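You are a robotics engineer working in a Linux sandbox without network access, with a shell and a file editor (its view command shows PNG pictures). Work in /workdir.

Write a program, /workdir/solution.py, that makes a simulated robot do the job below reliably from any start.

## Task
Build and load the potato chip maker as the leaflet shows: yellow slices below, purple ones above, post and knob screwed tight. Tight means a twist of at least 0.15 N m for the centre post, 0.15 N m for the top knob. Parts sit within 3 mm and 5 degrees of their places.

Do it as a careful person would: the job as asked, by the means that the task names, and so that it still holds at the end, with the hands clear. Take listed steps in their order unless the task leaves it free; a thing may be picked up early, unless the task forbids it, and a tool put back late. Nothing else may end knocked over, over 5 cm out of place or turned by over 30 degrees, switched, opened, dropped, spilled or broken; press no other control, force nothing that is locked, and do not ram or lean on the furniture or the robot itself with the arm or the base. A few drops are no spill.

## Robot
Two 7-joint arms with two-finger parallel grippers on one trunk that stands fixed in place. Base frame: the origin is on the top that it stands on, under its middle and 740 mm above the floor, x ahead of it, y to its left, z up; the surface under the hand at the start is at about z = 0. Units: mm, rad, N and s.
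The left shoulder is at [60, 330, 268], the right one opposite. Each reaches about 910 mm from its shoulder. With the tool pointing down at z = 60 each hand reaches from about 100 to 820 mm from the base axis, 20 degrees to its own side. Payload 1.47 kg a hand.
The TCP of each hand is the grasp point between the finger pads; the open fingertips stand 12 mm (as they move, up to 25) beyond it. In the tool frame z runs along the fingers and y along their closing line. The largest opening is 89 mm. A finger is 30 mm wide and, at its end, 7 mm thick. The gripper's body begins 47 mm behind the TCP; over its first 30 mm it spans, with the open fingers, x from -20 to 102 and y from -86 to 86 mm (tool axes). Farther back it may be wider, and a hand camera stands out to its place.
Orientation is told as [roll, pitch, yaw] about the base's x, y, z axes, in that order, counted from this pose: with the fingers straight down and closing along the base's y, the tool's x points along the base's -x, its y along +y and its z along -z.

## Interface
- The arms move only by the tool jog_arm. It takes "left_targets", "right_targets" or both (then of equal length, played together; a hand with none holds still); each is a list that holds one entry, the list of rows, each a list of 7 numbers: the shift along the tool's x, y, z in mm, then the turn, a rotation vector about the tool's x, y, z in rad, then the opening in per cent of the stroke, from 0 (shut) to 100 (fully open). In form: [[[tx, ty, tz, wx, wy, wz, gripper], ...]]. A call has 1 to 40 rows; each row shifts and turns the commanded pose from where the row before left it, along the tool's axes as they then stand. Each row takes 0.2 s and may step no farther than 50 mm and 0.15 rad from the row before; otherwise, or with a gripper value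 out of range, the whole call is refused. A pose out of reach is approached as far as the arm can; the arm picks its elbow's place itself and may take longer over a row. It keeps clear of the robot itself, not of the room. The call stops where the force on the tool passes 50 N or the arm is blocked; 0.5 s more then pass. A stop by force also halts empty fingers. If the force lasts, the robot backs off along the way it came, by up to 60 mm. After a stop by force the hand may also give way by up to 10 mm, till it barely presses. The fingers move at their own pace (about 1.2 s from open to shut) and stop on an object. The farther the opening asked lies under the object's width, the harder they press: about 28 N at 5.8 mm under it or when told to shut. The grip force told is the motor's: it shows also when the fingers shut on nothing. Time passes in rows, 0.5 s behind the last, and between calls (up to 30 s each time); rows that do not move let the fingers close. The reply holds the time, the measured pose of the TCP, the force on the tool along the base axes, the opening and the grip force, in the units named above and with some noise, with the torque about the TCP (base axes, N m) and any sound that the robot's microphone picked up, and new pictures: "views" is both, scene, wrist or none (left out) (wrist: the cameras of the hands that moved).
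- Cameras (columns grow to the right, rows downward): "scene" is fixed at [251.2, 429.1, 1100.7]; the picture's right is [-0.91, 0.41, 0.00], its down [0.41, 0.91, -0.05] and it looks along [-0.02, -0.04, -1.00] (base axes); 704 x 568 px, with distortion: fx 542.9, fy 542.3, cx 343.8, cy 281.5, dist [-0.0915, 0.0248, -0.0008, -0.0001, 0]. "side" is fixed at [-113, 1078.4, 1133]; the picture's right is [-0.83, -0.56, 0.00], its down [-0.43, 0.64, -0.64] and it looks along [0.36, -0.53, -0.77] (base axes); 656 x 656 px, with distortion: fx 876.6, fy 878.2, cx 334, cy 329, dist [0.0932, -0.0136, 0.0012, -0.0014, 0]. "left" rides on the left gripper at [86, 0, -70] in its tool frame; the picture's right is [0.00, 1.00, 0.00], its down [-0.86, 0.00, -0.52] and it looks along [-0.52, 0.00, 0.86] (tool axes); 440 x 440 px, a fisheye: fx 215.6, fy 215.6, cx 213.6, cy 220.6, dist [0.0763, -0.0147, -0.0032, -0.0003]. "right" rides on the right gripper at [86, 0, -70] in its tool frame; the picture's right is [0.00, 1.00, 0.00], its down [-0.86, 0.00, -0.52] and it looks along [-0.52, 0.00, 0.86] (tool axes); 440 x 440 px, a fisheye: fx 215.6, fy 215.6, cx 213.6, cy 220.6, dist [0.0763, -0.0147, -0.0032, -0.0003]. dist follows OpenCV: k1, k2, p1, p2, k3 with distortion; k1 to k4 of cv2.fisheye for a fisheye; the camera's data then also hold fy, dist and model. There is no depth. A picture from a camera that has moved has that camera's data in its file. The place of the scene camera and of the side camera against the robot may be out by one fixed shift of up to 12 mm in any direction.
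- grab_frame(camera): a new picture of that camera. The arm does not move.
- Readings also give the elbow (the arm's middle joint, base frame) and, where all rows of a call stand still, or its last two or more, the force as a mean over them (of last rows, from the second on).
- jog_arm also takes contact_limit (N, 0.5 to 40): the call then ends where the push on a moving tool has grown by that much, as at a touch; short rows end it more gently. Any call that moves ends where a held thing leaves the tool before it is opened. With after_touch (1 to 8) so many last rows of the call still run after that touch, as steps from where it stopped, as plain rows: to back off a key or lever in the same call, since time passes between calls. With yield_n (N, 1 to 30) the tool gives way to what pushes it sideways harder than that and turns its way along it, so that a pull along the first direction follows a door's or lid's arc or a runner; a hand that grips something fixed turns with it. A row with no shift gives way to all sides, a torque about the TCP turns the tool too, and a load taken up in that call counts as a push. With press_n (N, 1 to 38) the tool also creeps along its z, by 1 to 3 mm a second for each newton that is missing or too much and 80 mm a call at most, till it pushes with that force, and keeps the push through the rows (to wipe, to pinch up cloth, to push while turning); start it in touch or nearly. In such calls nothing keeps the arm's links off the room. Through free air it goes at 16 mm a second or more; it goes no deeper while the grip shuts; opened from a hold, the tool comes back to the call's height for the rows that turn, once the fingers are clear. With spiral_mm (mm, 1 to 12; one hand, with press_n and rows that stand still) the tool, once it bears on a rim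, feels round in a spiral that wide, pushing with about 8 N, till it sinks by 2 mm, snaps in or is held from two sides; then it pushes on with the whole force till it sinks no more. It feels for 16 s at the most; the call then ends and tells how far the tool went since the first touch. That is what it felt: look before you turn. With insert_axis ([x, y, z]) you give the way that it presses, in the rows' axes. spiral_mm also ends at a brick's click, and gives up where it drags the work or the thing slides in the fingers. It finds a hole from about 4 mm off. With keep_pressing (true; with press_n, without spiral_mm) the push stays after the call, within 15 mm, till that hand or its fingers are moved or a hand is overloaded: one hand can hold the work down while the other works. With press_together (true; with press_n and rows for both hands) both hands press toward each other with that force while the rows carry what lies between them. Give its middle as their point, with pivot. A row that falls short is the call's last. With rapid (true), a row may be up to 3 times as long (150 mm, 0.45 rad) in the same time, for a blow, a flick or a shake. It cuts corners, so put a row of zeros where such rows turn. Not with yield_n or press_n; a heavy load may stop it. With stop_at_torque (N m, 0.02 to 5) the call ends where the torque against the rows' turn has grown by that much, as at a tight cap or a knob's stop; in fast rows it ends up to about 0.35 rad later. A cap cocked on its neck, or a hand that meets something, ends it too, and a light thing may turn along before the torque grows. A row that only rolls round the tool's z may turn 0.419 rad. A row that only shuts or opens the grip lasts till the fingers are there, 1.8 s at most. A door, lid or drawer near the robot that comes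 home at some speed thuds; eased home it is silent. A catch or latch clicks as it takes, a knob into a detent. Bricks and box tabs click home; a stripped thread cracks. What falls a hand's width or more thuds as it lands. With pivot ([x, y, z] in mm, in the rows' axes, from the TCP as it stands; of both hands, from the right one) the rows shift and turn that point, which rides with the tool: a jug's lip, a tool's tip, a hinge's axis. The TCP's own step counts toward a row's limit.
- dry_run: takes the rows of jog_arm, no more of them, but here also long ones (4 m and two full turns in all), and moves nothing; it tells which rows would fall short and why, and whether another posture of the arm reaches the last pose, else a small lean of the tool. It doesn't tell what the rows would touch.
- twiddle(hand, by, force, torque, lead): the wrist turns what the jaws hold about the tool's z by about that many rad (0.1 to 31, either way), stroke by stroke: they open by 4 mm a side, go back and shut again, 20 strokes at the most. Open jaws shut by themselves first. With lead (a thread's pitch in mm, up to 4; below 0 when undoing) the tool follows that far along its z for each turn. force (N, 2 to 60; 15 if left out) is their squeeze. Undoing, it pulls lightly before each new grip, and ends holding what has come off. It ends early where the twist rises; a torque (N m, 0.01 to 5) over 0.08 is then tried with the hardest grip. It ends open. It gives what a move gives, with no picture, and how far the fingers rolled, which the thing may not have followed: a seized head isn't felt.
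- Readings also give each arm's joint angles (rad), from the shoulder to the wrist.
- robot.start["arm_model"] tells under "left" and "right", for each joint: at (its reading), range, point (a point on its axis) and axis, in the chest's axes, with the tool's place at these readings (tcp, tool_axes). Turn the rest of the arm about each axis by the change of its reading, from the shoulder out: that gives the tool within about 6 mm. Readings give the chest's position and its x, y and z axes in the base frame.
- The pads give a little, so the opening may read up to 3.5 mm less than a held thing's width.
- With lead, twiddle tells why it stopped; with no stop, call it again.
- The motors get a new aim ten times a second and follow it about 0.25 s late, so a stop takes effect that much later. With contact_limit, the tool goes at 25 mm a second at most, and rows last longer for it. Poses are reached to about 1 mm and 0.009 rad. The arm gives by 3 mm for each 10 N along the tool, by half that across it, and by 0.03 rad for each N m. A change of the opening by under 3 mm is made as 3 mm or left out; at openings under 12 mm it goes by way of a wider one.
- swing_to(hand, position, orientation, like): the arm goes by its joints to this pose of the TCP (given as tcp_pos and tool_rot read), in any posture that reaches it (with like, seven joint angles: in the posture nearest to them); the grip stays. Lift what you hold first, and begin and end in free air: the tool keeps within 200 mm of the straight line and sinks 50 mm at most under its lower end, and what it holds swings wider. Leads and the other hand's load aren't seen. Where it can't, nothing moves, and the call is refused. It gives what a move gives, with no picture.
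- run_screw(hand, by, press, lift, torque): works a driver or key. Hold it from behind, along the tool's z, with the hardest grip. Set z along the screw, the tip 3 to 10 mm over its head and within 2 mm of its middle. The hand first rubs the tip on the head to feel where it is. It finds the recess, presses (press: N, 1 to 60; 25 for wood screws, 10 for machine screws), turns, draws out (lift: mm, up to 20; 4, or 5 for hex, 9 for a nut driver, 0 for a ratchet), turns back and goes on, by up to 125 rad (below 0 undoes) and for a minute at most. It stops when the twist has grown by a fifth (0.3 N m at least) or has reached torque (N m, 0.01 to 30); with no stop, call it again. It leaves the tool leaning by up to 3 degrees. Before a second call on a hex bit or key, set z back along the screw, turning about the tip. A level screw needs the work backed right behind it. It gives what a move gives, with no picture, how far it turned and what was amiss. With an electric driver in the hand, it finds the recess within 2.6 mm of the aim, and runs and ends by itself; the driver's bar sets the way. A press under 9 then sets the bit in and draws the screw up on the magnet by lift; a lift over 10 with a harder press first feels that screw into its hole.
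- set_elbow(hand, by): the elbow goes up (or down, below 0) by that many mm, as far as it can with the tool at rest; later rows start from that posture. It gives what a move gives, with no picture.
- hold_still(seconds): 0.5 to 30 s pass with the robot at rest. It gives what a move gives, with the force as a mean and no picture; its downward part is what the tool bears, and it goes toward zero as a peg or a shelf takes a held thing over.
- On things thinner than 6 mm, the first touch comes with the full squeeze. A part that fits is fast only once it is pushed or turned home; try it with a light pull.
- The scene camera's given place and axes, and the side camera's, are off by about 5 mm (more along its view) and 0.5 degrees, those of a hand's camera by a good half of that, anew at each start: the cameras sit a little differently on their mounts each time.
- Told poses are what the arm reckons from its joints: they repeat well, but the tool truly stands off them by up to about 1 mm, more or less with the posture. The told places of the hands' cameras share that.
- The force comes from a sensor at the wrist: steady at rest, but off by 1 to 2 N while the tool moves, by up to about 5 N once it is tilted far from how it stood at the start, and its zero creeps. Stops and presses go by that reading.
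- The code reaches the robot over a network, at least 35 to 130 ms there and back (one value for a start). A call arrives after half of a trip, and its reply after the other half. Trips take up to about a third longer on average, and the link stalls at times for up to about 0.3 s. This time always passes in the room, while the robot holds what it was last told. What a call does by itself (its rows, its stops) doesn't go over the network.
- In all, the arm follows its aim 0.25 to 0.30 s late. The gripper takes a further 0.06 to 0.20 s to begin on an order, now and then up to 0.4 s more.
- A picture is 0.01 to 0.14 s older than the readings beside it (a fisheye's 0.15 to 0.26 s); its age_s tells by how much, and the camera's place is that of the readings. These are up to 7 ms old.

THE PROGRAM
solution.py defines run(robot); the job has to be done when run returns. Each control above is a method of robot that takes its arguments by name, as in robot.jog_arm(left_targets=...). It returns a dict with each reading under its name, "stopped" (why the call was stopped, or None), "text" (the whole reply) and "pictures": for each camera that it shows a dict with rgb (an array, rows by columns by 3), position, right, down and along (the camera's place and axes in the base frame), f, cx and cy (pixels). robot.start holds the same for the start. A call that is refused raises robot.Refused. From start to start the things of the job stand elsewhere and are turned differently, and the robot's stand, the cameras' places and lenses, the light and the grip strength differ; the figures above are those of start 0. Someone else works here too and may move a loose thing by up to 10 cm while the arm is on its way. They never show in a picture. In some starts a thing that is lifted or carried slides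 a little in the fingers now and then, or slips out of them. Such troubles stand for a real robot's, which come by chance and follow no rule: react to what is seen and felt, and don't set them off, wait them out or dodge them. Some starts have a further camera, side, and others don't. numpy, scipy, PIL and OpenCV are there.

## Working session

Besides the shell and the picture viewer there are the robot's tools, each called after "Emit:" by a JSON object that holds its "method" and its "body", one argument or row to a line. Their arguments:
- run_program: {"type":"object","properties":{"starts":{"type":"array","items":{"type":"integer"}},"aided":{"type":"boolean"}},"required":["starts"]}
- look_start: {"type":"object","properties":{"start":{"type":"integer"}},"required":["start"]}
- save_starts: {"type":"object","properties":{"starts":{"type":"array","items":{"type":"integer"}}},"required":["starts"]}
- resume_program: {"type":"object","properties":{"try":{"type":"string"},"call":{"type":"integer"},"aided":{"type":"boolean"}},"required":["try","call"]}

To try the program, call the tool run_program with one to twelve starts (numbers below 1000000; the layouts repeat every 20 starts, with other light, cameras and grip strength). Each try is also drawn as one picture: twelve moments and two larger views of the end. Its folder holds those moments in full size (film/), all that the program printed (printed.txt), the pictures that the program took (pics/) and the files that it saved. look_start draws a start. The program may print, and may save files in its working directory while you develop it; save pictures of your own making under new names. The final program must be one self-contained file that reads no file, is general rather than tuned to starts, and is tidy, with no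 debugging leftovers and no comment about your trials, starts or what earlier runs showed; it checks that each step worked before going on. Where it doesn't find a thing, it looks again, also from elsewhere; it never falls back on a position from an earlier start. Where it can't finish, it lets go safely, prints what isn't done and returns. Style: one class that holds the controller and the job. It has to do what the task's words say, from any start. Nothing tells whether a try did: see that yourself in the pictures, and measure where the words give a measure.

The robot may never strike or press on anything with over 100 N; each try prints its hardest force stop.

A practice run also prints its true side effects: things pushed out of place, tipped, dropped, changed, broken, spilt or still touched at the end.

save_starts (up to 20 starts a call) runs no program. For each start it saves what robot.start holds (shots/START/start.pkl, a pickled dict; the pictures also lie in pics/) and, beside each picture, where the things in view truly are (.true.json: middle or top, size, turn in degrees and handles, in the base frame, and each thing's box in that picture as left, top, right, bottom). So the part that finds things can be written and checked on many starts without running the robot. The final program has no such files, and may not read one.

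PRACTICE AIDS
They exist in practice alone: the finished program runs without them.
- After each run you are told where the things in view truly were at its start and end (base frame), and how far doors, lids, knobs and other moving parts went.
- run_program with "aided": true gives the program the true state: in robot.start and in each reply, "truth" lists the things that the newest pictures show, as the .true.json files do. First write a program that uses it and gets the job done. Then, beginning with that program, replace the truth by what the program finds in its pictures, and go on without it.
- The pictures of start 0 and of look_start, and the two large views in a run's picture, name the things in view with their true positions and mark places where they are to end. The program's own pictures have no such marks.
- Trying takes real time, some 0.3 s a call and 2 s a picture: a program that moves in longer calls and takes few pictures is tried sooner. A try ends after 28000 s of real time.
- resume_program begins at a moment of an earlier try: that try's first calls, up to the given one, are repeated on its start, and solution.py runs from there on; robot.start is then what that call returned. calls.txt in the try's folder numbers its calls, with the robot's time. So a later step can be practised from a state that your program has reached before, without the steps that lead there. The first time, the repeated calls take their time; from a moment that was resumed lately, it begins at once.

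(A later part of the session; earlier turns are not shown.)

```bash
        """Lowers the held thing where it was picked up, and lets go once it rests."""
        if self.held:
            hand, origin = self.held.hand, self.held.origin
            poses = [self.carrying(origin)] + [(origin[0], tool_axes(yaw)) for yaw in ALL_ROUND]
            pose = poses[self.easiest(poses, (hand,), lambda _: [0] + [6] * len(ALL_ROUND))[1]]
            self.go(hand, raised(pose, 80))
            self.lower(hand, raised(pose, -3), 4, 3.0)
            self.let_go()

    # ------------------------------------------------------------ fetching what has fallen

    def standing(self):
        """The bodies of the slices in their slots, and of the post and knob on their threads."""
        things = [(colour, compose(self.place("rack"), RACK_SLOTS[k])) for k, colour in self.stock.items()]
        things += [(COLOURS[tier], self.slot(tier, k)) for tier in (0, 1) for k in self.filled[tier]]
        things += [(kind, self.on_axis(SEAT_Z[kind])) for kind in self.gaps]
        return [apply(pose, body) for kind, pose in things for body in SOLIDS[kind][1]]

    def clutter(self):
        """Points on all that is known to stand on the worktop."""
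        points = self.standing() + [apply(self.on_axis(0), circle(DISH_RIM * UP, DISH_R - 1, 200)[0])]
        if "rack" in self.known:
            points.append(apply(self.known["rack"], sheet(*RACK_HALF, RACK_H)))
        for tier in range(len(self.rings)):
            points += [apply(self.slot(tier, k), sheet(26, 5, SLOT_H - PLATE_H - SLICE_R)) for k in range(6)]
            points += [apply(self.on_axis(RING_Z[tier]), circle(UP, radius, 150)[0]) for radius in range(76, 15, -6)]
        return np.vstack(points)

    def find_stray(self, kind):
        """Looks from all sides, first where it went missing, for a thing in any pose."""
        first = self.lost.get(kind, self.on_axis(0)[0])
        places = sorted((np.array([300.0, y, 0]) for y in range(-600, 801, 200)), key=lambda at: flat(at - first))
        for near in [at_height(np.clip(first, [260, -800, 0], [400, 800, 0]), 0), *places]:
            poses = [(at_height(near, TRAVEL_Z), tool_axes(yaw + 0.2 * self.tries)) for yaw in ALL_ROUND]
            hand, index = self.easiest(poses, extra=lambda one: flat(near - SHOULDER[one]) / 300 + (one in self.parked))
            self.opening[hand] = STROKE
            views = []
            for pose in (poses[(index + turn) % 12] for turn in (-3, 0, 3)):
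                if np.isfinite(self.strain(hand, [pose])[0]):
                    self.go(hand, pose)
                    views.append(self.look(hand))
            for view, body in itertools.product(views, self.standing()):
                paint(view, view.free, swollen(body, 2.0), 0)
            if kind == "ring":
                seats = [self.on_axis(z)[0] for z in RING_Z[:len(self.rings)]]
                fits = [one for z in (3, 18, 40, RING_Z[1]) for one in find_rings(views, near + z * UP, 190, 0.15)
                        if all(np.linalg.norm(one.pose[0] - seat) > 15 for seat in seats)]
                fits = sorted(best_first(fits, 0.4, 0.6), key=lambda one: flat(one.pose[0] - first))
            else:
                fits = find_fallen(views, kind, near, 190)
            self.log("stray", kind, near, [(one.pose[0].round(1), round(np.degrees(slant(one.pose[1][:, 1 if kind in COLOURS else 2]))), round(one.seen, 2), round(one.match, 2)) for one in fits])
            if fits:
                self.lost[kind] = fits[0].pose[0]
                return fits[0].pose, views
        raise RuntimeError(f"the {name_of(kind)} is nowhere to be seen")

    def pick_up(self, kind, pose, views):
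        """Picks up a slice that lies by its rim, or a post or knob that lies by its foot."""
        width = 2 * SLICE_R if kind in COLOURS else GRIPS[kind].width
        clutter, options = self.clutter(), side_grasps(kind, pose)
        hits = np.array([in_the_way(tool, width + 6, clutter) for _, tool in options])
        cramped = np.array([thing[1][:, 2] @ tool[1][:, 0] > 0 for thing, tool in options])
        hand, index = self.easiest([tool for _, tool in options],
                                   extra=lambda one: 2 * np.sqrt(hits) + 2 * cramped + (one == "left"))
        thing, tool = options[index]
        self.opening[hand] = width + 6
        self.go(hand, raised(tool, 45))
        seen = fit([*views, self.look(hand)], solid_outline(kind), thing, [3, 3, 3, 0, 0, 0])
        self.log("pick", hand, hits[index], cramped[index], seen.pose[0] - thing[0], seen.match, "yaw", bearing(-tool[1][:, 0]), "slant", slant(-tool[1][:, 2]))
        thing, tool = seen.pose, (tool[0] + seen.pose[0] - thing[0], tool[1])
        self.settle(hand, raised(tool, 35))
        self.feel(hand, raised(tool, 8), 3)
        if self.state["stopped"]:
            raise RuntimeError(f"the fingers met something on their way round the {name_of(kind)}")
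        self.settle(hand, raised(tool, 8))
        left = self.feel(hand, raised(tool, -5), 3, 1.0)
        self.log("pick down", left, (self.tool(hand)[0] - tool[0]) @ tool[1], self.state[hand + "_contact_force"])
        if left > 7:
            raise RuntimeError(f"the fingers met something on their way round the {name_of(kind)}")
        if kind in COLOURS:
            self.pinch_rim(hand)
        else:
            self.set_fingers(hand, 0.0)
        self.take_hold(hand, kind, thing, width)
        self.rise(hand, 35)

    def pinch_rim(self, hand):
        """Closes on a slice's rim, a little more each time, since a firm squeeze there breaks it."""
        for opening in 2 * SLICE_R - np.arange(3.5, 7, 0.7):
            self.set_fingers(hand, opening)
            self.log("pinch", opening, self.width(hand), self.state[hand + "_gripper_force"], self.state[hand + "_contact_force"])
            if self.state[hand + "_gripper_force"] > 3:
                return
            self.set_fingers(hand, 2 * SLICE_R + 3)

    def hand_over(self):
        """Passes a thing that is held sideways to the other hand, which takes it by its top."""
        giver, kind, top = self.held.hand, self.held.kind, self.held.pose[1][:, 2]
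        if top[2] < -0.6:
            return
        taker, lean = OTHER[giver], np.arctan2(top[0], -top[2]) / 2
        axes = tool_axes(bearing(SHOULDER[taker] - SHOULDER[giver]) + np.pi * (lean > 0), lean)
        self.go(giver, (MEETING - axes @ self.held.pose[0], axes))
        thing = compose(self.tool(giver), self.held.pose)
        grasp = min(grasps(kind, thing, (0,)), key=lambda one: one[1][2, 0])
        grasp = backed(grasp, 10 * (kind == "knob"))
        self.unpark(taker)
        self.set_fingers(taker, GRIPS[kind].opening)
        self.swing(taker, backed(grasp, GRIPS[kind].hover + 25))
        self.settle(taker, backed(grasp, 30))
        self.feel(taker, grasp, 3)
        self.log("meet", lean, (self.tool(taker)[0] - grasp[0]) @ grasp[1], self.state[giver + "_joint angles"], self.state[taker + "_joint angles"], self.picture(taker) and "")
        if np.linalg.norm(self.tool(taker)[0] - grasp[0]) > 4:
            raise RuntimeError(f"the fingers met something on their way round the {name_of(kind)}")
        self.set_fingers(taker, 0.0)
        self.take_hold(taker, kind, thing, GRIPS[kind].width)
        self.set_fingers(giver, self.width(giver) + 16)
        self.move(giver, backed(self.tool(giver), 80), 20.0)

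    def fetch(self, kind, goal):
        """Gets hold of a part by its top, wherever it stands or lies."""
        if not self.held and kind in self.lost:
            pose, views = self.find_stray(kind)
            if slant(pose[1][:, 2]) < 0.6:
                self.known[kind] = pose if kind == "ring" else upright(pose[0])
                del self.lost[kind]
            elif slant(pose[1][:, 2]) < 2.2:
                self.pick_up(kind, pose, views)
            else:
                raise RuntimeError(f"the {kind} lies upside down")
        if not self.held:
            self.take(kind, goal)
        self.hand_over()

    # ------------------------------------------------------------ assembling

    def slip_on(self, height, yaws, depth, gap):
        """Lowers the held part over the stud that stands out by depth, to within a gap of a height."""
        hand = self.held.hand
        for nudge in NUDGES:
            tools = [self.carrying(self.on_axis(height + depth + 23, yaw)) for yaw in yaws]
            index = self.easiest(tools, (hand,))[1]
            self.go(hand, tools[index])
            view = self.look(hand)
            self.inspect_hold(view)
            if self.held.kind == "knob":
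                self.see_ring(view)
            elif not self.confirm([view], "dish"):
                raise RuntimeError("the dish was moved")
            seat = self.carrying(compose(self.on_axis(height, yaws[index]), upright(nudge)))
            self.settle(hand, raised(seat, depth + 3))
            left = self.lower(hand, raised(seat, -1), 4, depth / 12) - 1
            self.log("slip on", left, (self.tool(hand)[0] - seat[0]) @ seat[1], self.state[hand + "_contact_force"])
            if left < gap + 2.5:
                self.let_go()
                return yaws[index]
            self.rise(hand, max(depth - left, 0) + 10)
        raise RuntimeError(f"the {self.held.kind} does not go onto its stud")

    def put_ring(self, tier):
        """Puts a ring on its stud; the upper one with its slots above those of the lower one."""
        if len(self.rings) == tier:
            yaw = self.rings[0] + KNOB_DRAG if tier else bearing(self.on_axis(0)[0] - SHOULDER["left"]) + SIXTH / 2
            self.fetch("ring", self.on_axis(RING_Z[tier], yaw))
            self.rings.append(self.slip_on(RING_Z[tier], yaw + np.arange(6) * SIXTH, STUD_H, 0.0))
        self.survey_ring(tier)

    def reach_slot(self, hand, tier, k):
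        """Goes above a ring's slot and looks; gives the view and the grasp of a slice in that slot."""
        tools = grasps(COLOURS[tier], self.slot(tier, k), SLICE_GRIP.leans[:5])
        index = self.easiest(tools, (hand,))[1]
        self.go(hand, raised(tools[index], 50))
        view = self.look(hand)
        self.see_ring(view)
        return view, grasps(COLOURS[tier], self.slot(tier, k))[index]

    def put_slice(self, tier):
        """Stands the held slice in an empty slot, on the side of its arm if that goes."""
        hand = self.held.hand
        empty = sorted(set(range(6)) - self.filled[tier], key=lambda k: flat(self.slot(tier, k)[0] - SHOULDER[hand]))
        k = empty[self.tries // 2 % len(empty)]
        view, grasp = self.reach_slot(hand, tier, k)
        tool = self.tool(hand)
        middle = held_middle(view, tool, apply(tool, self.held.pose[0]), COLOURS[tier])
        seat = self.slot(tier, k)[0] - grasp[1] @ apply(invert(tool), middle), grasp[1]
        self.settle(hand, raised(seat, 17))
        left = self.lower(hand, seat, 3, 2.0)
        self.log("slice down", k, left, "slid", apply(invert(tool), middle) - self.held.pose[0], ((self.tool(hand)[0] - seat[0]) @ seat[1]).round(1), self.state[hand + "_contact_force"])
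        if left > min(6 + self.tries, 10):
            raise RuntimeError("the slice did not go into its slot")
        self.let_go()
        self.filled[tier].add(k)

    def straighten(self, tier, k):
        """Pinches a slice that leans in its slot upright."""
        hand = "left"
        self.log("righting", tier, k)
        self.opening[hand] = SLICE_GRIP.opening
        grasp = raised(self.reach_slot(hand, tier, k)[1], 4)
        self.settle(hand, raised(grasp, 22))
        if self.feel(hand, grasp, 3) < 3:
            self.settle(hand, grasp)
            self.set_fingers(hand, 0.0)
            self.set_fingers(hand, SLICE_GRIP.opening)
        self.rise(hand, 50)

    def load(self, tier):
        """Sees to it that an upright slice of its colour stands in each slot of a ring."""
        colour, leaning = COLOURS[tier], []
        if not self.held:
            leaning = self.survey_ring(tier)
        if not self.held and len(self.filled[tier]) < 6:
            self.survey_rack()
        while empty := 6 - len(self.filled[tier]):
            stocked = list(self.stock.values()).count(colour)
            if self.held:
                self.hand_over()
                self.put_slice(tier)
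                if empty == 1:
                    leaning = self.survey_full(tier)
            elif stocked >= empty or stocked and self.tries > 2:
                self.take_slice(colour)
            else:
                self.pick_up(colour, *self.find_stray(colour))
        for _ in range(3):
            for k in leaning:
                self.straighten(tier, k)
            leaning = leaning and self.survey_full(tier)

    def survey_full(self, tier):
        leaning = self.survey_ring(tier)
        if len(self.filled[tier]) < 6:
            raise RuntimeError(f"a {COLOURS[tier]} slice is not in its slot")
        return leaning

    def see_on_thread(self, hand, kind):
        """From above: where the foot of the post or knob is on the dish's axis."""
        view = self.look(hand)
        if not self.confirm([view], "dish"):
            raise RuntimeError("the dish was moved")
        seen = best(fit([view], solid_outline(kind), self.on_axis(SEAT_Z[kind] + gap), [0.3, 0.3, 3, 0.005, 0.005, 0])
                    for gap in (0, THREAD[kind]))
        self.log("stands", seen.pose[0], seen.seen, seen.match)
        if seen.match < 0.5:
            raise RuntimeError(f"the {kind} is not on its thread")
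        return seen.pose[0]

    def straddle(self, hand, kind, yaw):
        """Puts the open fingers round the post or knob; gives its foot, seen close up from two sides."""
        def grasp(foot, turn):
            return raised(grasps(kind, upright(foot, turn))[0], 3)

        self.opening[hand] = GRIPS[kind].opening
        self.go(hand, grasp(self.on_axis(SEAT_Z[kind] + GRIPS[kind].hover + 6)[0], yaw - np.pi / 2))
        foot = at_height(self.see_on_thread(hand, kind), SEAT_Z[kind] + self.gaps[kind])
        if self.feel(hand, grasp(foot, yaw - np.pi / 2), 5) > 2.5:
            raise RuntimeError(f"the fingers met something on their way round the {kind}")
        for turn in (yaw - np.pi / 2, yaw):
            self.move(hand, grasp(foot, turn))
            seen = fit([self.look(hand)], solid_outline(kind), upright(foot, turn), [2, 2, 2, 0, 0, 0])
            across = heading(turn + np.pi / 2)
            foot = foot + across * (across @ (seen.pose[0] - foot))
        return foot

    def screw_on(self, kind):
        """Sets the post or knob on its thread, and turns it until two grips running find it tight."""
        if kind not in self.gaps:
            self.fetch(kind, self.on_axis(SEAT_Z[kind]))
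            self.slip_on(SEAT_Z[kind], ALL_ROUND, STUD_H - HUB_H, THREAD[kind])
            self.gaps[kind] = THREAD[kind]
        hand, _ = self.easiest(grasps(kind, self.on_axis(SEAT_Z[kind]), (0,)))
        yaw = bearing(self.on_axis(0)[0] - SHOULDER[hand]) - np.pi / 2
        middle, stops = self.straddle(hand, kind, yaw), 0
        for _ in range(24):
            self.settle(hand, grasps(kind, upright(at_height(middle, SEAT_Z[kind] + self.gaps[kind]), yaw))[0])
            self.set_fingers(hand, 0.0)
            if not self.holds(hand, GRIPS[kind].width):
                raise RuntimeError(f"the fingers missed the {kind}")
            # Near the seat: slowly, and pressing harder, so that the dish does not turn along.
            near, before = stops or self.gaps[kind] < PITCH[kind] * 0.75, self.tool(hand)
            rolls = [0] * 4 + [0.025 if stops else 0.055] * 36 if near else [np.pi / 20] * 20
            stopped = self.jog(hand, np.outer(rolls, np.eye(6)[5]), press_n=9 if near else 3, stop_at_torque=TIGHT)
            rolled = wrap(turn_between(before[1], self.tool(hand)[1])[2] - 2) + 2
            middle = (apply(before, PADS) + apply(self.tool(hand), PADS)) / 2
            self.gaps[kind] = max(self.gaps[kind] - PITCH[kind] * rolled / (2 * np.pi), 0.0)
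            self.log("stroke", rolled, middle, self.state[hand + "_contact_force"], self.state[hand + "_moment"])
            self.set_fingers(hand, GRIPS[kind].width + 10)
            stops = stops + 1 if stopped and "torque" in stopped else 0
            if stops == 2:
                break
            self.jog(hand, [[0, 0, -8, 0, 0, 0]] + [[0, 0, 0, 0, 0, -rolled / 8]] * 8)
        self.rise(hand, GRIPS[kind].hover)
        self.gaps[kind] = max(self.see_on_thread(hand, kind)[2] - SEAT_Z[kind], 0.0)
        if stops < 2 or self.gaps[kind] > 2.6:
            raise RuntimeError(f"the {kind} is not tight on its seat")

    # ------------------------------------------------------------ the whole job

    def back_off(self):
        """After a setback: frees the fingers that carry nothing, and draws the hands back."""
        for hand in HANDS:
            tool, carries = self.tool(hand), self.held and self.held.hand == hand
            if not carries and self.opening[hand] < self.width(hand) - 1:
                self.set_fingers(hand, self.width(hand) + 8)
            if tool[0][2] < TRAVEL_Z - 5:
                self.rise(hand, 50)
            elif not carries and slant(-tool[1][:, 2]) > 0.5:
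                self.move(hand, backed(tool, 80), 20.0)

    def attempt(self, step, *arguments):
        """Tries a step until it works or keeps failing without progress; gives the last trouble, if any."""
        failures, self.tries = Counter(), 0
        while True:
            self.log("STEP", step.__name__, *arguments)
            try:
                step(*arguments)
                return None
            except (RuntimeError, self.robot.Refused) as trouble:
                self.log("SETBACK", trouble)
                with suppress(RuntimeError, self.robot.Refused):
                    self.back_off()
                progress = sum(map(len, self.filled))
                self.tries = failures[progress] = failures[progress] + 1
                if self.tries > 6:
                    return str(trouble)

    def plan(self):
        return [("calibrating the left camera", self.calibrate, "left"),
                ("calibrating the right camera", self.calibrate, "right"),
                ("putting the lower ring on", self.put_ring, 0),
                ("loading the yellow slices", self.load, 0),
                ("screwing the centre post tight", self.screw_on, "post"),
                ("checking the yellow slices", self.load, 0),
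                ("putting the upper ring on", self.put_ring, 1),
                ("screwing the top knob tight", self.screw_on, "knob"),
                ("loading the purple slices", self.load, 1)]

    def run(self):
        """Does the steps in their order; ends with empty hands clear of the work, whatever happens."""
        steps, trouble = self.plan(), None
        try:
            while steps and not (trouble := self.attempt(*steps[0][1:])):
                steps.pop(0)
        finally:
            self.attempt(self.put_back)
            for hand in HANDS:
                self.attempt(self.park, hand)
            if steps:
                print(f"Not done: {', '.join(name for name, _, _ in steps)}. Last trouble: {trouble}.")


def run(robot):
    ChipMaker(robot).run()
E
cat > ed4.py <<'E'
from sw import *
H.rep('''from functools import partial
''','''import itertools
from collections import Counter, namedtuple
from contextlib import suppress
from functools import partial
''')
H.rep('''STROKE = 88.8
''','''STROKE, FINGER_HALF = 88.8, 15.0
PADS = np.array([0.0, 0.0, 15.0])
''')
a=H.t.index('CAMERA = ('); b=H.t.index('\n\n\n# ---',a); cam=H.t[a:b]; H.rep('\n'+cam,'')
L=Src('lib.py'); L.rep("np.set_printoptions",cam+"\nnp.set_printoptions")
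H.rep('''# ---------------------------------------------------------------- geometry
''','''def name_of(kind):
    return kind + " slice" * (kind in ("yellow", "purple"))


# ---------------------------------------------------------------- geometry
''')
H.after('flat','''
def unit(vector):
    return vector / np.linalg.norm(vector, axis=-1, keepdims=True)
''')
H.after('tool_axes','''
def closing_along(across, lean=0.0):
    """Fingers as nearly down as goes when they close along a direction, then leant."""
    ahead = unit(np.cross(UP, across))
    return np.array([ahead, across, np.cross(ahead, across)]).T @ turned([0, lean, 0])
''')
V.after('cylinder','''
def sheet(half_x, half_y, z):
    """Points all over a level rectangle."""
    ticks = [np.linspace(-half, half, int(half / 1.5)) for half in (half_x, half_y)]
    return np.array([(x, y, z) for x, y in itertools.product(*ticks)])


def swollen(body, by):
    return np.vstack([body + by * step for step in (*np.eye(3), *-np.eye(3))])
''')
V.rep('stock=None','stock=()'); V.rep('RACK_SLOTS if stock is not None else []','RACK_SLOTS if stock else []')
V.rep('''def best_first(''','''def best(fits):
    return max(fits, key=lambda one: one.match)


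def best_first(''')
V.swap('find_rings','''
def find_rings(views, near, half, tilt=0.0):
    """The rings with their foot about as high as near, level within about tilt; the best match first."""
    votes = 0
    for radius, height, weight in ((RING_R, PLATE_H - 1, 1.0), (HUB_R, HUB_H, 0.6), (BORE_R, HUB_H, 0.3)):
        more, points = circle_votes(views[0], views[0].tints["dark"], near + height * UP, half, 2.0, radius, 0.04)
        votes = votes + weight * more
    rings, spread = [], [4, 4, 1 + 40 * tilt, tilt, tilt, 0.06]
    for point in peaks(votes, points, 6, 3):
        foot = at_height(point, near[2])
        yaw = slot_bearing(views[0], foot)
        reaches = (10, 8, 6, 4, 3, 2) if tilt else (4, 3, 2, 2)
        rings.append(best(fit(views, ring_outline, upright(foot, yaw + off), spread, reaches)
                          for off in (-0.06, 0, 0.06)))
    return best_first(rings, 0.4, 0.66)
''')
V.after('find_standing','''
def find_fallen(views, kind, near, half):
    """A slice, post or knob in any pose, from views of it from several sides."""
    tint, bodies = SOLIDS[kind]
    masks = [cv2.GaussianBlur(np.clip(view.tints[tint] / 0.05 - 0.5, 0, 1) * view.free, (0, 0), 6) for view in views]
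    scores, levels = [], []
    for z in range(2, 135, 4):
        maps = [level_map(view, at_height(near, z), half, 3.0) for view in views]
        scores.append(np.mean([np.sqrt(sample(mask, pixels)) for mask, (_, pixels) in zip(masks, maps)], 0))
        levels.append(maps[0][0])
    points = np.take_along_axis(np.array(levels), np.argmax(scores, 0)[None, ..., None], 0)[0]
    if kind in ("post", "knob"):
        spread, attitudes = [6, 6, 6, 0.2, 0.2, 0], [(0, 0)] + [(yaw, 90) for yaw in range(0, 360, 15)]
    else:
        spread = [6, 6, 6, 0.3, 0, 0.3]
        attitudes = [(0, 90)] + [(yaw, tip) for tip in (62, 35, 10) for yaw in range(tip, 360 + tip, 45)]
    outline, fits = solid_outline(kind), []
    for point in peaks(np.max(scores, 0), points, 4, 8):
        starts = [(point - axes @ bodies[0].mean(0), axes)
                  for axes in Rotation.from_euler("ZX", attitudes, degrees=True).as_matrix()]
        rough = best(fit(views, outline, start, spread, (8, 5, 3)) for start in starts)
        fits.append(fit(views, outline, rough.pose, spread, (4, 3, 2)))
    fits = best_first(fits, 0.3, 0.6)
    if kind == "knob":
        for one in fits:
            flipped = compose(one.pose, (KNOB_H * UP, DOWN))
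            one.pose = max(one.pose, flipped, key=lambda pose: sum(bore_shown(view, pose) for view in views))
    return fits


def bore_shown(view, foot):
    """Above zero if an end of the knob shows a bore, below zero if it is plain, zero if it is hidden."""
    if unit(apply(invert(foot), view.pose[0]))[2] > -0.2 or not in_sight(view, [foot[0]])[0]:
        return 0.0
    inner, outer = sample(view.tints["dark"], project(view, apply(foot, [circle(0, r, 12)[0] for r in (2, 9)])))
    return float(inner.mean() - np.median(outer)) - 0.03
''')
V.swap('slid_by','''
def held_middle(view, tool, middle, colour):
    """Where the middle of a slice is that shows edge-on between the fingers; it cannot have slid up."""
    sights = middle - np.arange(-8, 17, 0.25)[:, None] * UP - view.pose[0]
    half = np.arcsin(SLICE_R / np.linalg.norm(sights, axis=1))
    score = 0
    for side, tint in ((1, colour), (-1, "dark")):
        rays = [Rotation.from_rotvec(np.outer(side * (half + out), tool[1][:, 1])).apply(sights)
                for out in (-0.006, 0.006)]
        inside, outside = sample(view.tints[tint], project(view, view.pose[0] + np.array(rays)))
        score = score + inside - outside
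    sight = sights[np.argmax(score)]
    return view.pose[0] + sight * max(1, (middle - view.pose[0])[2] / sight[2])
''')
V.rep("float(strong.min() + strong.max())","float(strong.min() + strong.max()) / 2")
V.rep('''    best = max(turns, key=lambda one: one.match)
    return fit([view], whole, best.pose if best.match > turns[0].match + 0.12 else pose, spread, (3, 2, 2))''','''    if best(turns).match > turns[0].match + 0.12:
        pose = best(turns).pose
    return fit([view], whole, pose, spread, (3, 2, 2))''')
import re
for S in (H,V): S.t=re.sub(r'\n{4,}','\n\n\n',S.t); S.save()
E
python3 ed4.py; ./mk.sh; wc -l p[123]_*.py
cat > t14.py <<'E'
from lib import *
import re
# stock and lean scores with different yellow tints
def newt(v,k):
    r,g,b=np.moveaxis(v.rgb,2,0); total=r+g+b+30; green=cv2.GaussianBlur((2*g-r-b)/total,(0,0),0.8)
    return np.minimum((np.minimum(r,g)-b)/total,k*(green-np.median(green[(total>200)])))
ims=[]
for name,n in (('018_start33',None),('018_start36',107),('018_start41',None),('018_start58',160),('015_start12',53),('015_start12',47)):
    L=open(f'/workdir/runs/{name}/log.txt').read()
    if n is None: n=int(re.search(r'\[(\d+) [\d.]+\] stock',L)[1])
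    if name.startswith('015'):
        fs=sorted(glob.glob(f'/workdir/runs/{name}/c*.pkl')); d=load(name,int(fs[-1 if n==53 else 2][-7:-4])); p=list(d['pictures'].values())[0]; v=make_view(p,told_pose(p))
    else: v=rview(name,n)
    g=lambda t:np.repeat(np.clip(t/0.12*255,0,255).astype(np.uint8)[...,None],3,2)
    ims+=[cv2.resize(x,(330,330)) for x in (v.rgb.astype(np.uint8)[...,::-1],g(v.tints['yellow']),g(newt(v,2)))]
tile(ims,6,'a')
E
python3 t14.py
```

```text
  151 p1_head.py
  505 p2_vis.py
  808 p3_job.py
 1464 total
```

View /workdir/v/a.png

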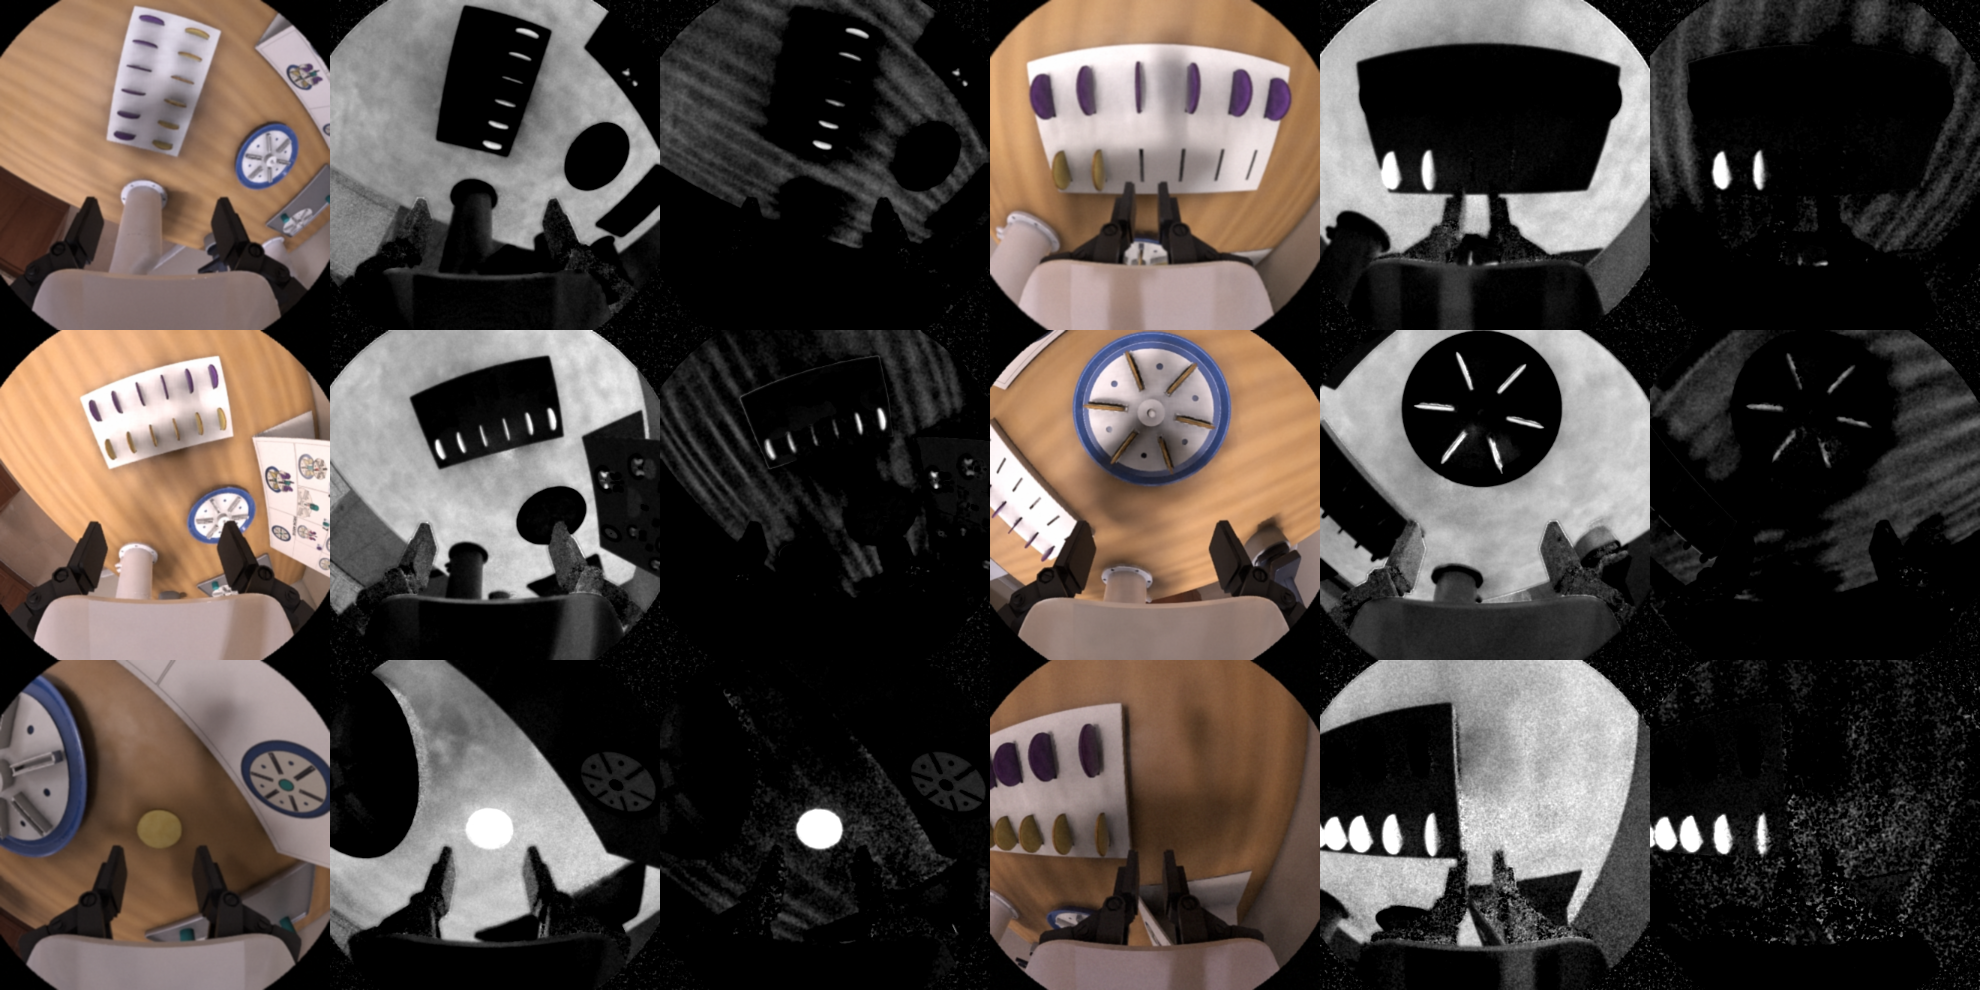

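```bash
cd /workdir/dev && wc -l p1_head.py p2_vis.py p3_job.py p4_dev.py && cat mk.sh && cat p1_head.py
```

```text
  151 p1_head.py
  505 p2_vis.py
  808 p3_job.py
   37 p4_dev.py
 1501 total
#!/bin/sh
cd /workdir/dev; cat p1_head.py p2_vis.py p3_job.py p4_dev.py $1 > ../solution.py; python3 -m py_compile ../solution.py
"""Builds and loads the potato chip maker in the order of its leaflet.

Ring onto the dish's stud, six yellow slices, centre post, second ring, knob, six
purple slices. Things are located by fitting their outlines to the hand cameras'
pictures, and each camera is calibrated on the fingers that it sees. A pose is a
pair (position, rotation matrix) in the base frame. Units: mm, rad, N and N m.
"""
import itertools
from collections import Counter, namedtuple
from contextlib import suppress
from functools import partial
from types import SimpleNamespace

import cv2
import numpy as np
from scipy.spatial.transform import Rotation

# The parts. Heights count from a part's foot; a slice's pose is that of its middle.
DISH_R, DISH_RIM, DISH_FLOOR = 95.0, 19.7, 10.0
STUD_R, STUD_H = 4.0, 31.0
RING_R, PLATE_H, HUB_R, HUB_H, BORE_R = 76.0, 3.0, 15.0, 18.0, 4.5
SLOT_AT, SLOT_H, DRAIN_AT, DRAIN_R = 50.0, 16.0, 55.0, 3.8
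POST_R, POST_H, KNOB_R, KNOB_H = 13.3, 58.0, 13.8, 27.0
SLICE_R, SLICE_T = 22.0, 3.0
RACK_HALF, RACK_H, RACK_SLICE_Z = (77.4, 134.3), 18.0, 28.0
SIXTH = np.pi / 3

# The robot.
HANDS = ("left", "right")
OTHER = {"left": "right", "right": "left"}
SHOULDER = {"left": np.array([60.0, 330.0, 268.0]), "right": np.array([60.0, -330.0, 268.0])}
STROKE, FINGER_HALF = 88.8, 15.0
PADS = np.array([0.0, 0.0, 15.0])
UP = np.array([0.0, 0.0, 1.0])
DOWN = np.diag([-1.0, 1.0, -1.0])


def name_of(kind):
    return kind + " slice" * (kind in ("yellow", "purple"))


# ---------------------------------------------------------------- geometry

def wrap(angle, period=2 * np.pi):
    return (angle + period / 2) % period - period / 2


def heading(angle):
    return np.stack([np.cos(angle), np.sin(angle), np.zeros_like(angle)], -1)


def bearing(vector):
    return float(np.arctan2(vector[1], vector[0]))


def flat(vector):
    """The level length of a vector."""
    return float(np.hypot(vector[0], vector[1]))


def unit(vector):
    return vector / np.linalg.norm(vector, axis=-1, keepdims=True)


def at_height(point, z):
    return np.array([point[0], point[1], z], float)


def turned(rotvec):
    return Rotation.from_rotvec(rotvec).as_matrix()


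def turn_between(first, second):
    """The rotation vector, in the first one's axes, that leads to the second."""
    return Rotation.from_matrix(first.T @ second).as_rotvec()


def slant(axis):
    """The angle between a direction and the vertical."""
    return float(np.arctan2(flat(axis), axis[2]))


def compose(first, second):
    return first[0] + first[1] @ second[0], first[1] @ second[1]


def invert(pose):
    return -pose[1].T @ pose[0], pose[1].T


def apply(pose, points):
    return pose[0] + np.asarray(points, float) @ pose[1].T


def raised(pose, by):
    return pose[0] + by * UP, pose[1]


def backed(pose, by):
    """A tool pose drawn back along its fingers."""
    return pose[0] - by * pose[1][:, 2], pose[1]


def upright(point, yaw=0.0):
    return np.asarray(point, float), turned(yaw * UP)


def spun(pose, by):
    """A pose turned about its own z."""
    return pose[0], pose[1] @ turned(by * UP)


def tool_axes(yaw, lean=0.0):
    """Fingers down with the camera looking along yaw; lean raises the camera's side."""
    return Rotation.from_euler("ZY", [yaw, lean]).as_matrix() @ DOWN


def closing_along(across, lean=0.0):
    """Fingers as nearly down as goes when they close along a direction, then leant."""
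    ahead = unit(np.cross(UP, across))
    return np.array([ahead, across, np.cross(ahead, across)]).T @ turned([0, lean, 0])


def tip_length(width):
    """How far the fingertips stand beyond the TCP at this opening."""
    return float(np.sqrt(54.7 ** 2 - (35 - (STROKE - width) / 2) ** 2) - 29.4)


def joint_angles(model, chest, poses):
    """An arm's elbow-up joint angles for tool poses; NaN for those out of its reach."""
    at, axes, points = (np.array(model[key], float) for key in ("at", "axis", "point"))
    targets, rotations = (np.array(column) for column in zip(*poses))
    out = targets - chest - points[0]
    azimuth = np.arctan2(out[:, 1], out[:, 0])
    roll = wrap(np.arctan2(rotations[:, 1, 0], rotations[:, 0, 0]) - azimuth)
    angles = np.tile([0, 0, 0, 2.2, 0, 0.9, 0], (len(poses), 1))
    angles[:, 0], angles[:, 6] = azimuth * axes[0, 2], -roll * axes[0, 2]
    for _ in range(40):
        frame, origin, lines = np.tile(np.eye(3), (len(poses), 1, 1)), np.tile(chest, (len(poses), 1)), []
        for joint in range(7):
            axis, point = frame @ axes[joint], frame @ points[joint] + origin
            frame = turned(axis * (angles[:, [joint]] - at[joint])) @ frame
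            origin = point - frame @ points[joint]
            lines.append((axis * (joint != 2), point))
        tcp = frame @ np.array(model["tcp"]) + origin
        turns = Rotation.from_matrix(rotations @ np.array(model["tool_axes"]) @ frame.swapaxes(1, 2)).as_rotvec()
        miss = np.hstack([(targets - tcp) / 200, turns])
        slopes = np.stack([np.hstack([np.cross(axis, tcp - point) / 200, axis]) for axis, point in lines], 1)
        steps = np.linalg.solve(slopes @ slopes.swapaxes(1, 2) + 0.003 * np.eye(7), slopes @ miss[..., None])[..., 0]
        angles += steps / np.maximum(1, np.abs(steps).max(1, keepdims=True) / 0.25)
    return np.where(np.abs(miss).max(1, keepdims=True) < 0.005, angles, np.nan)
```

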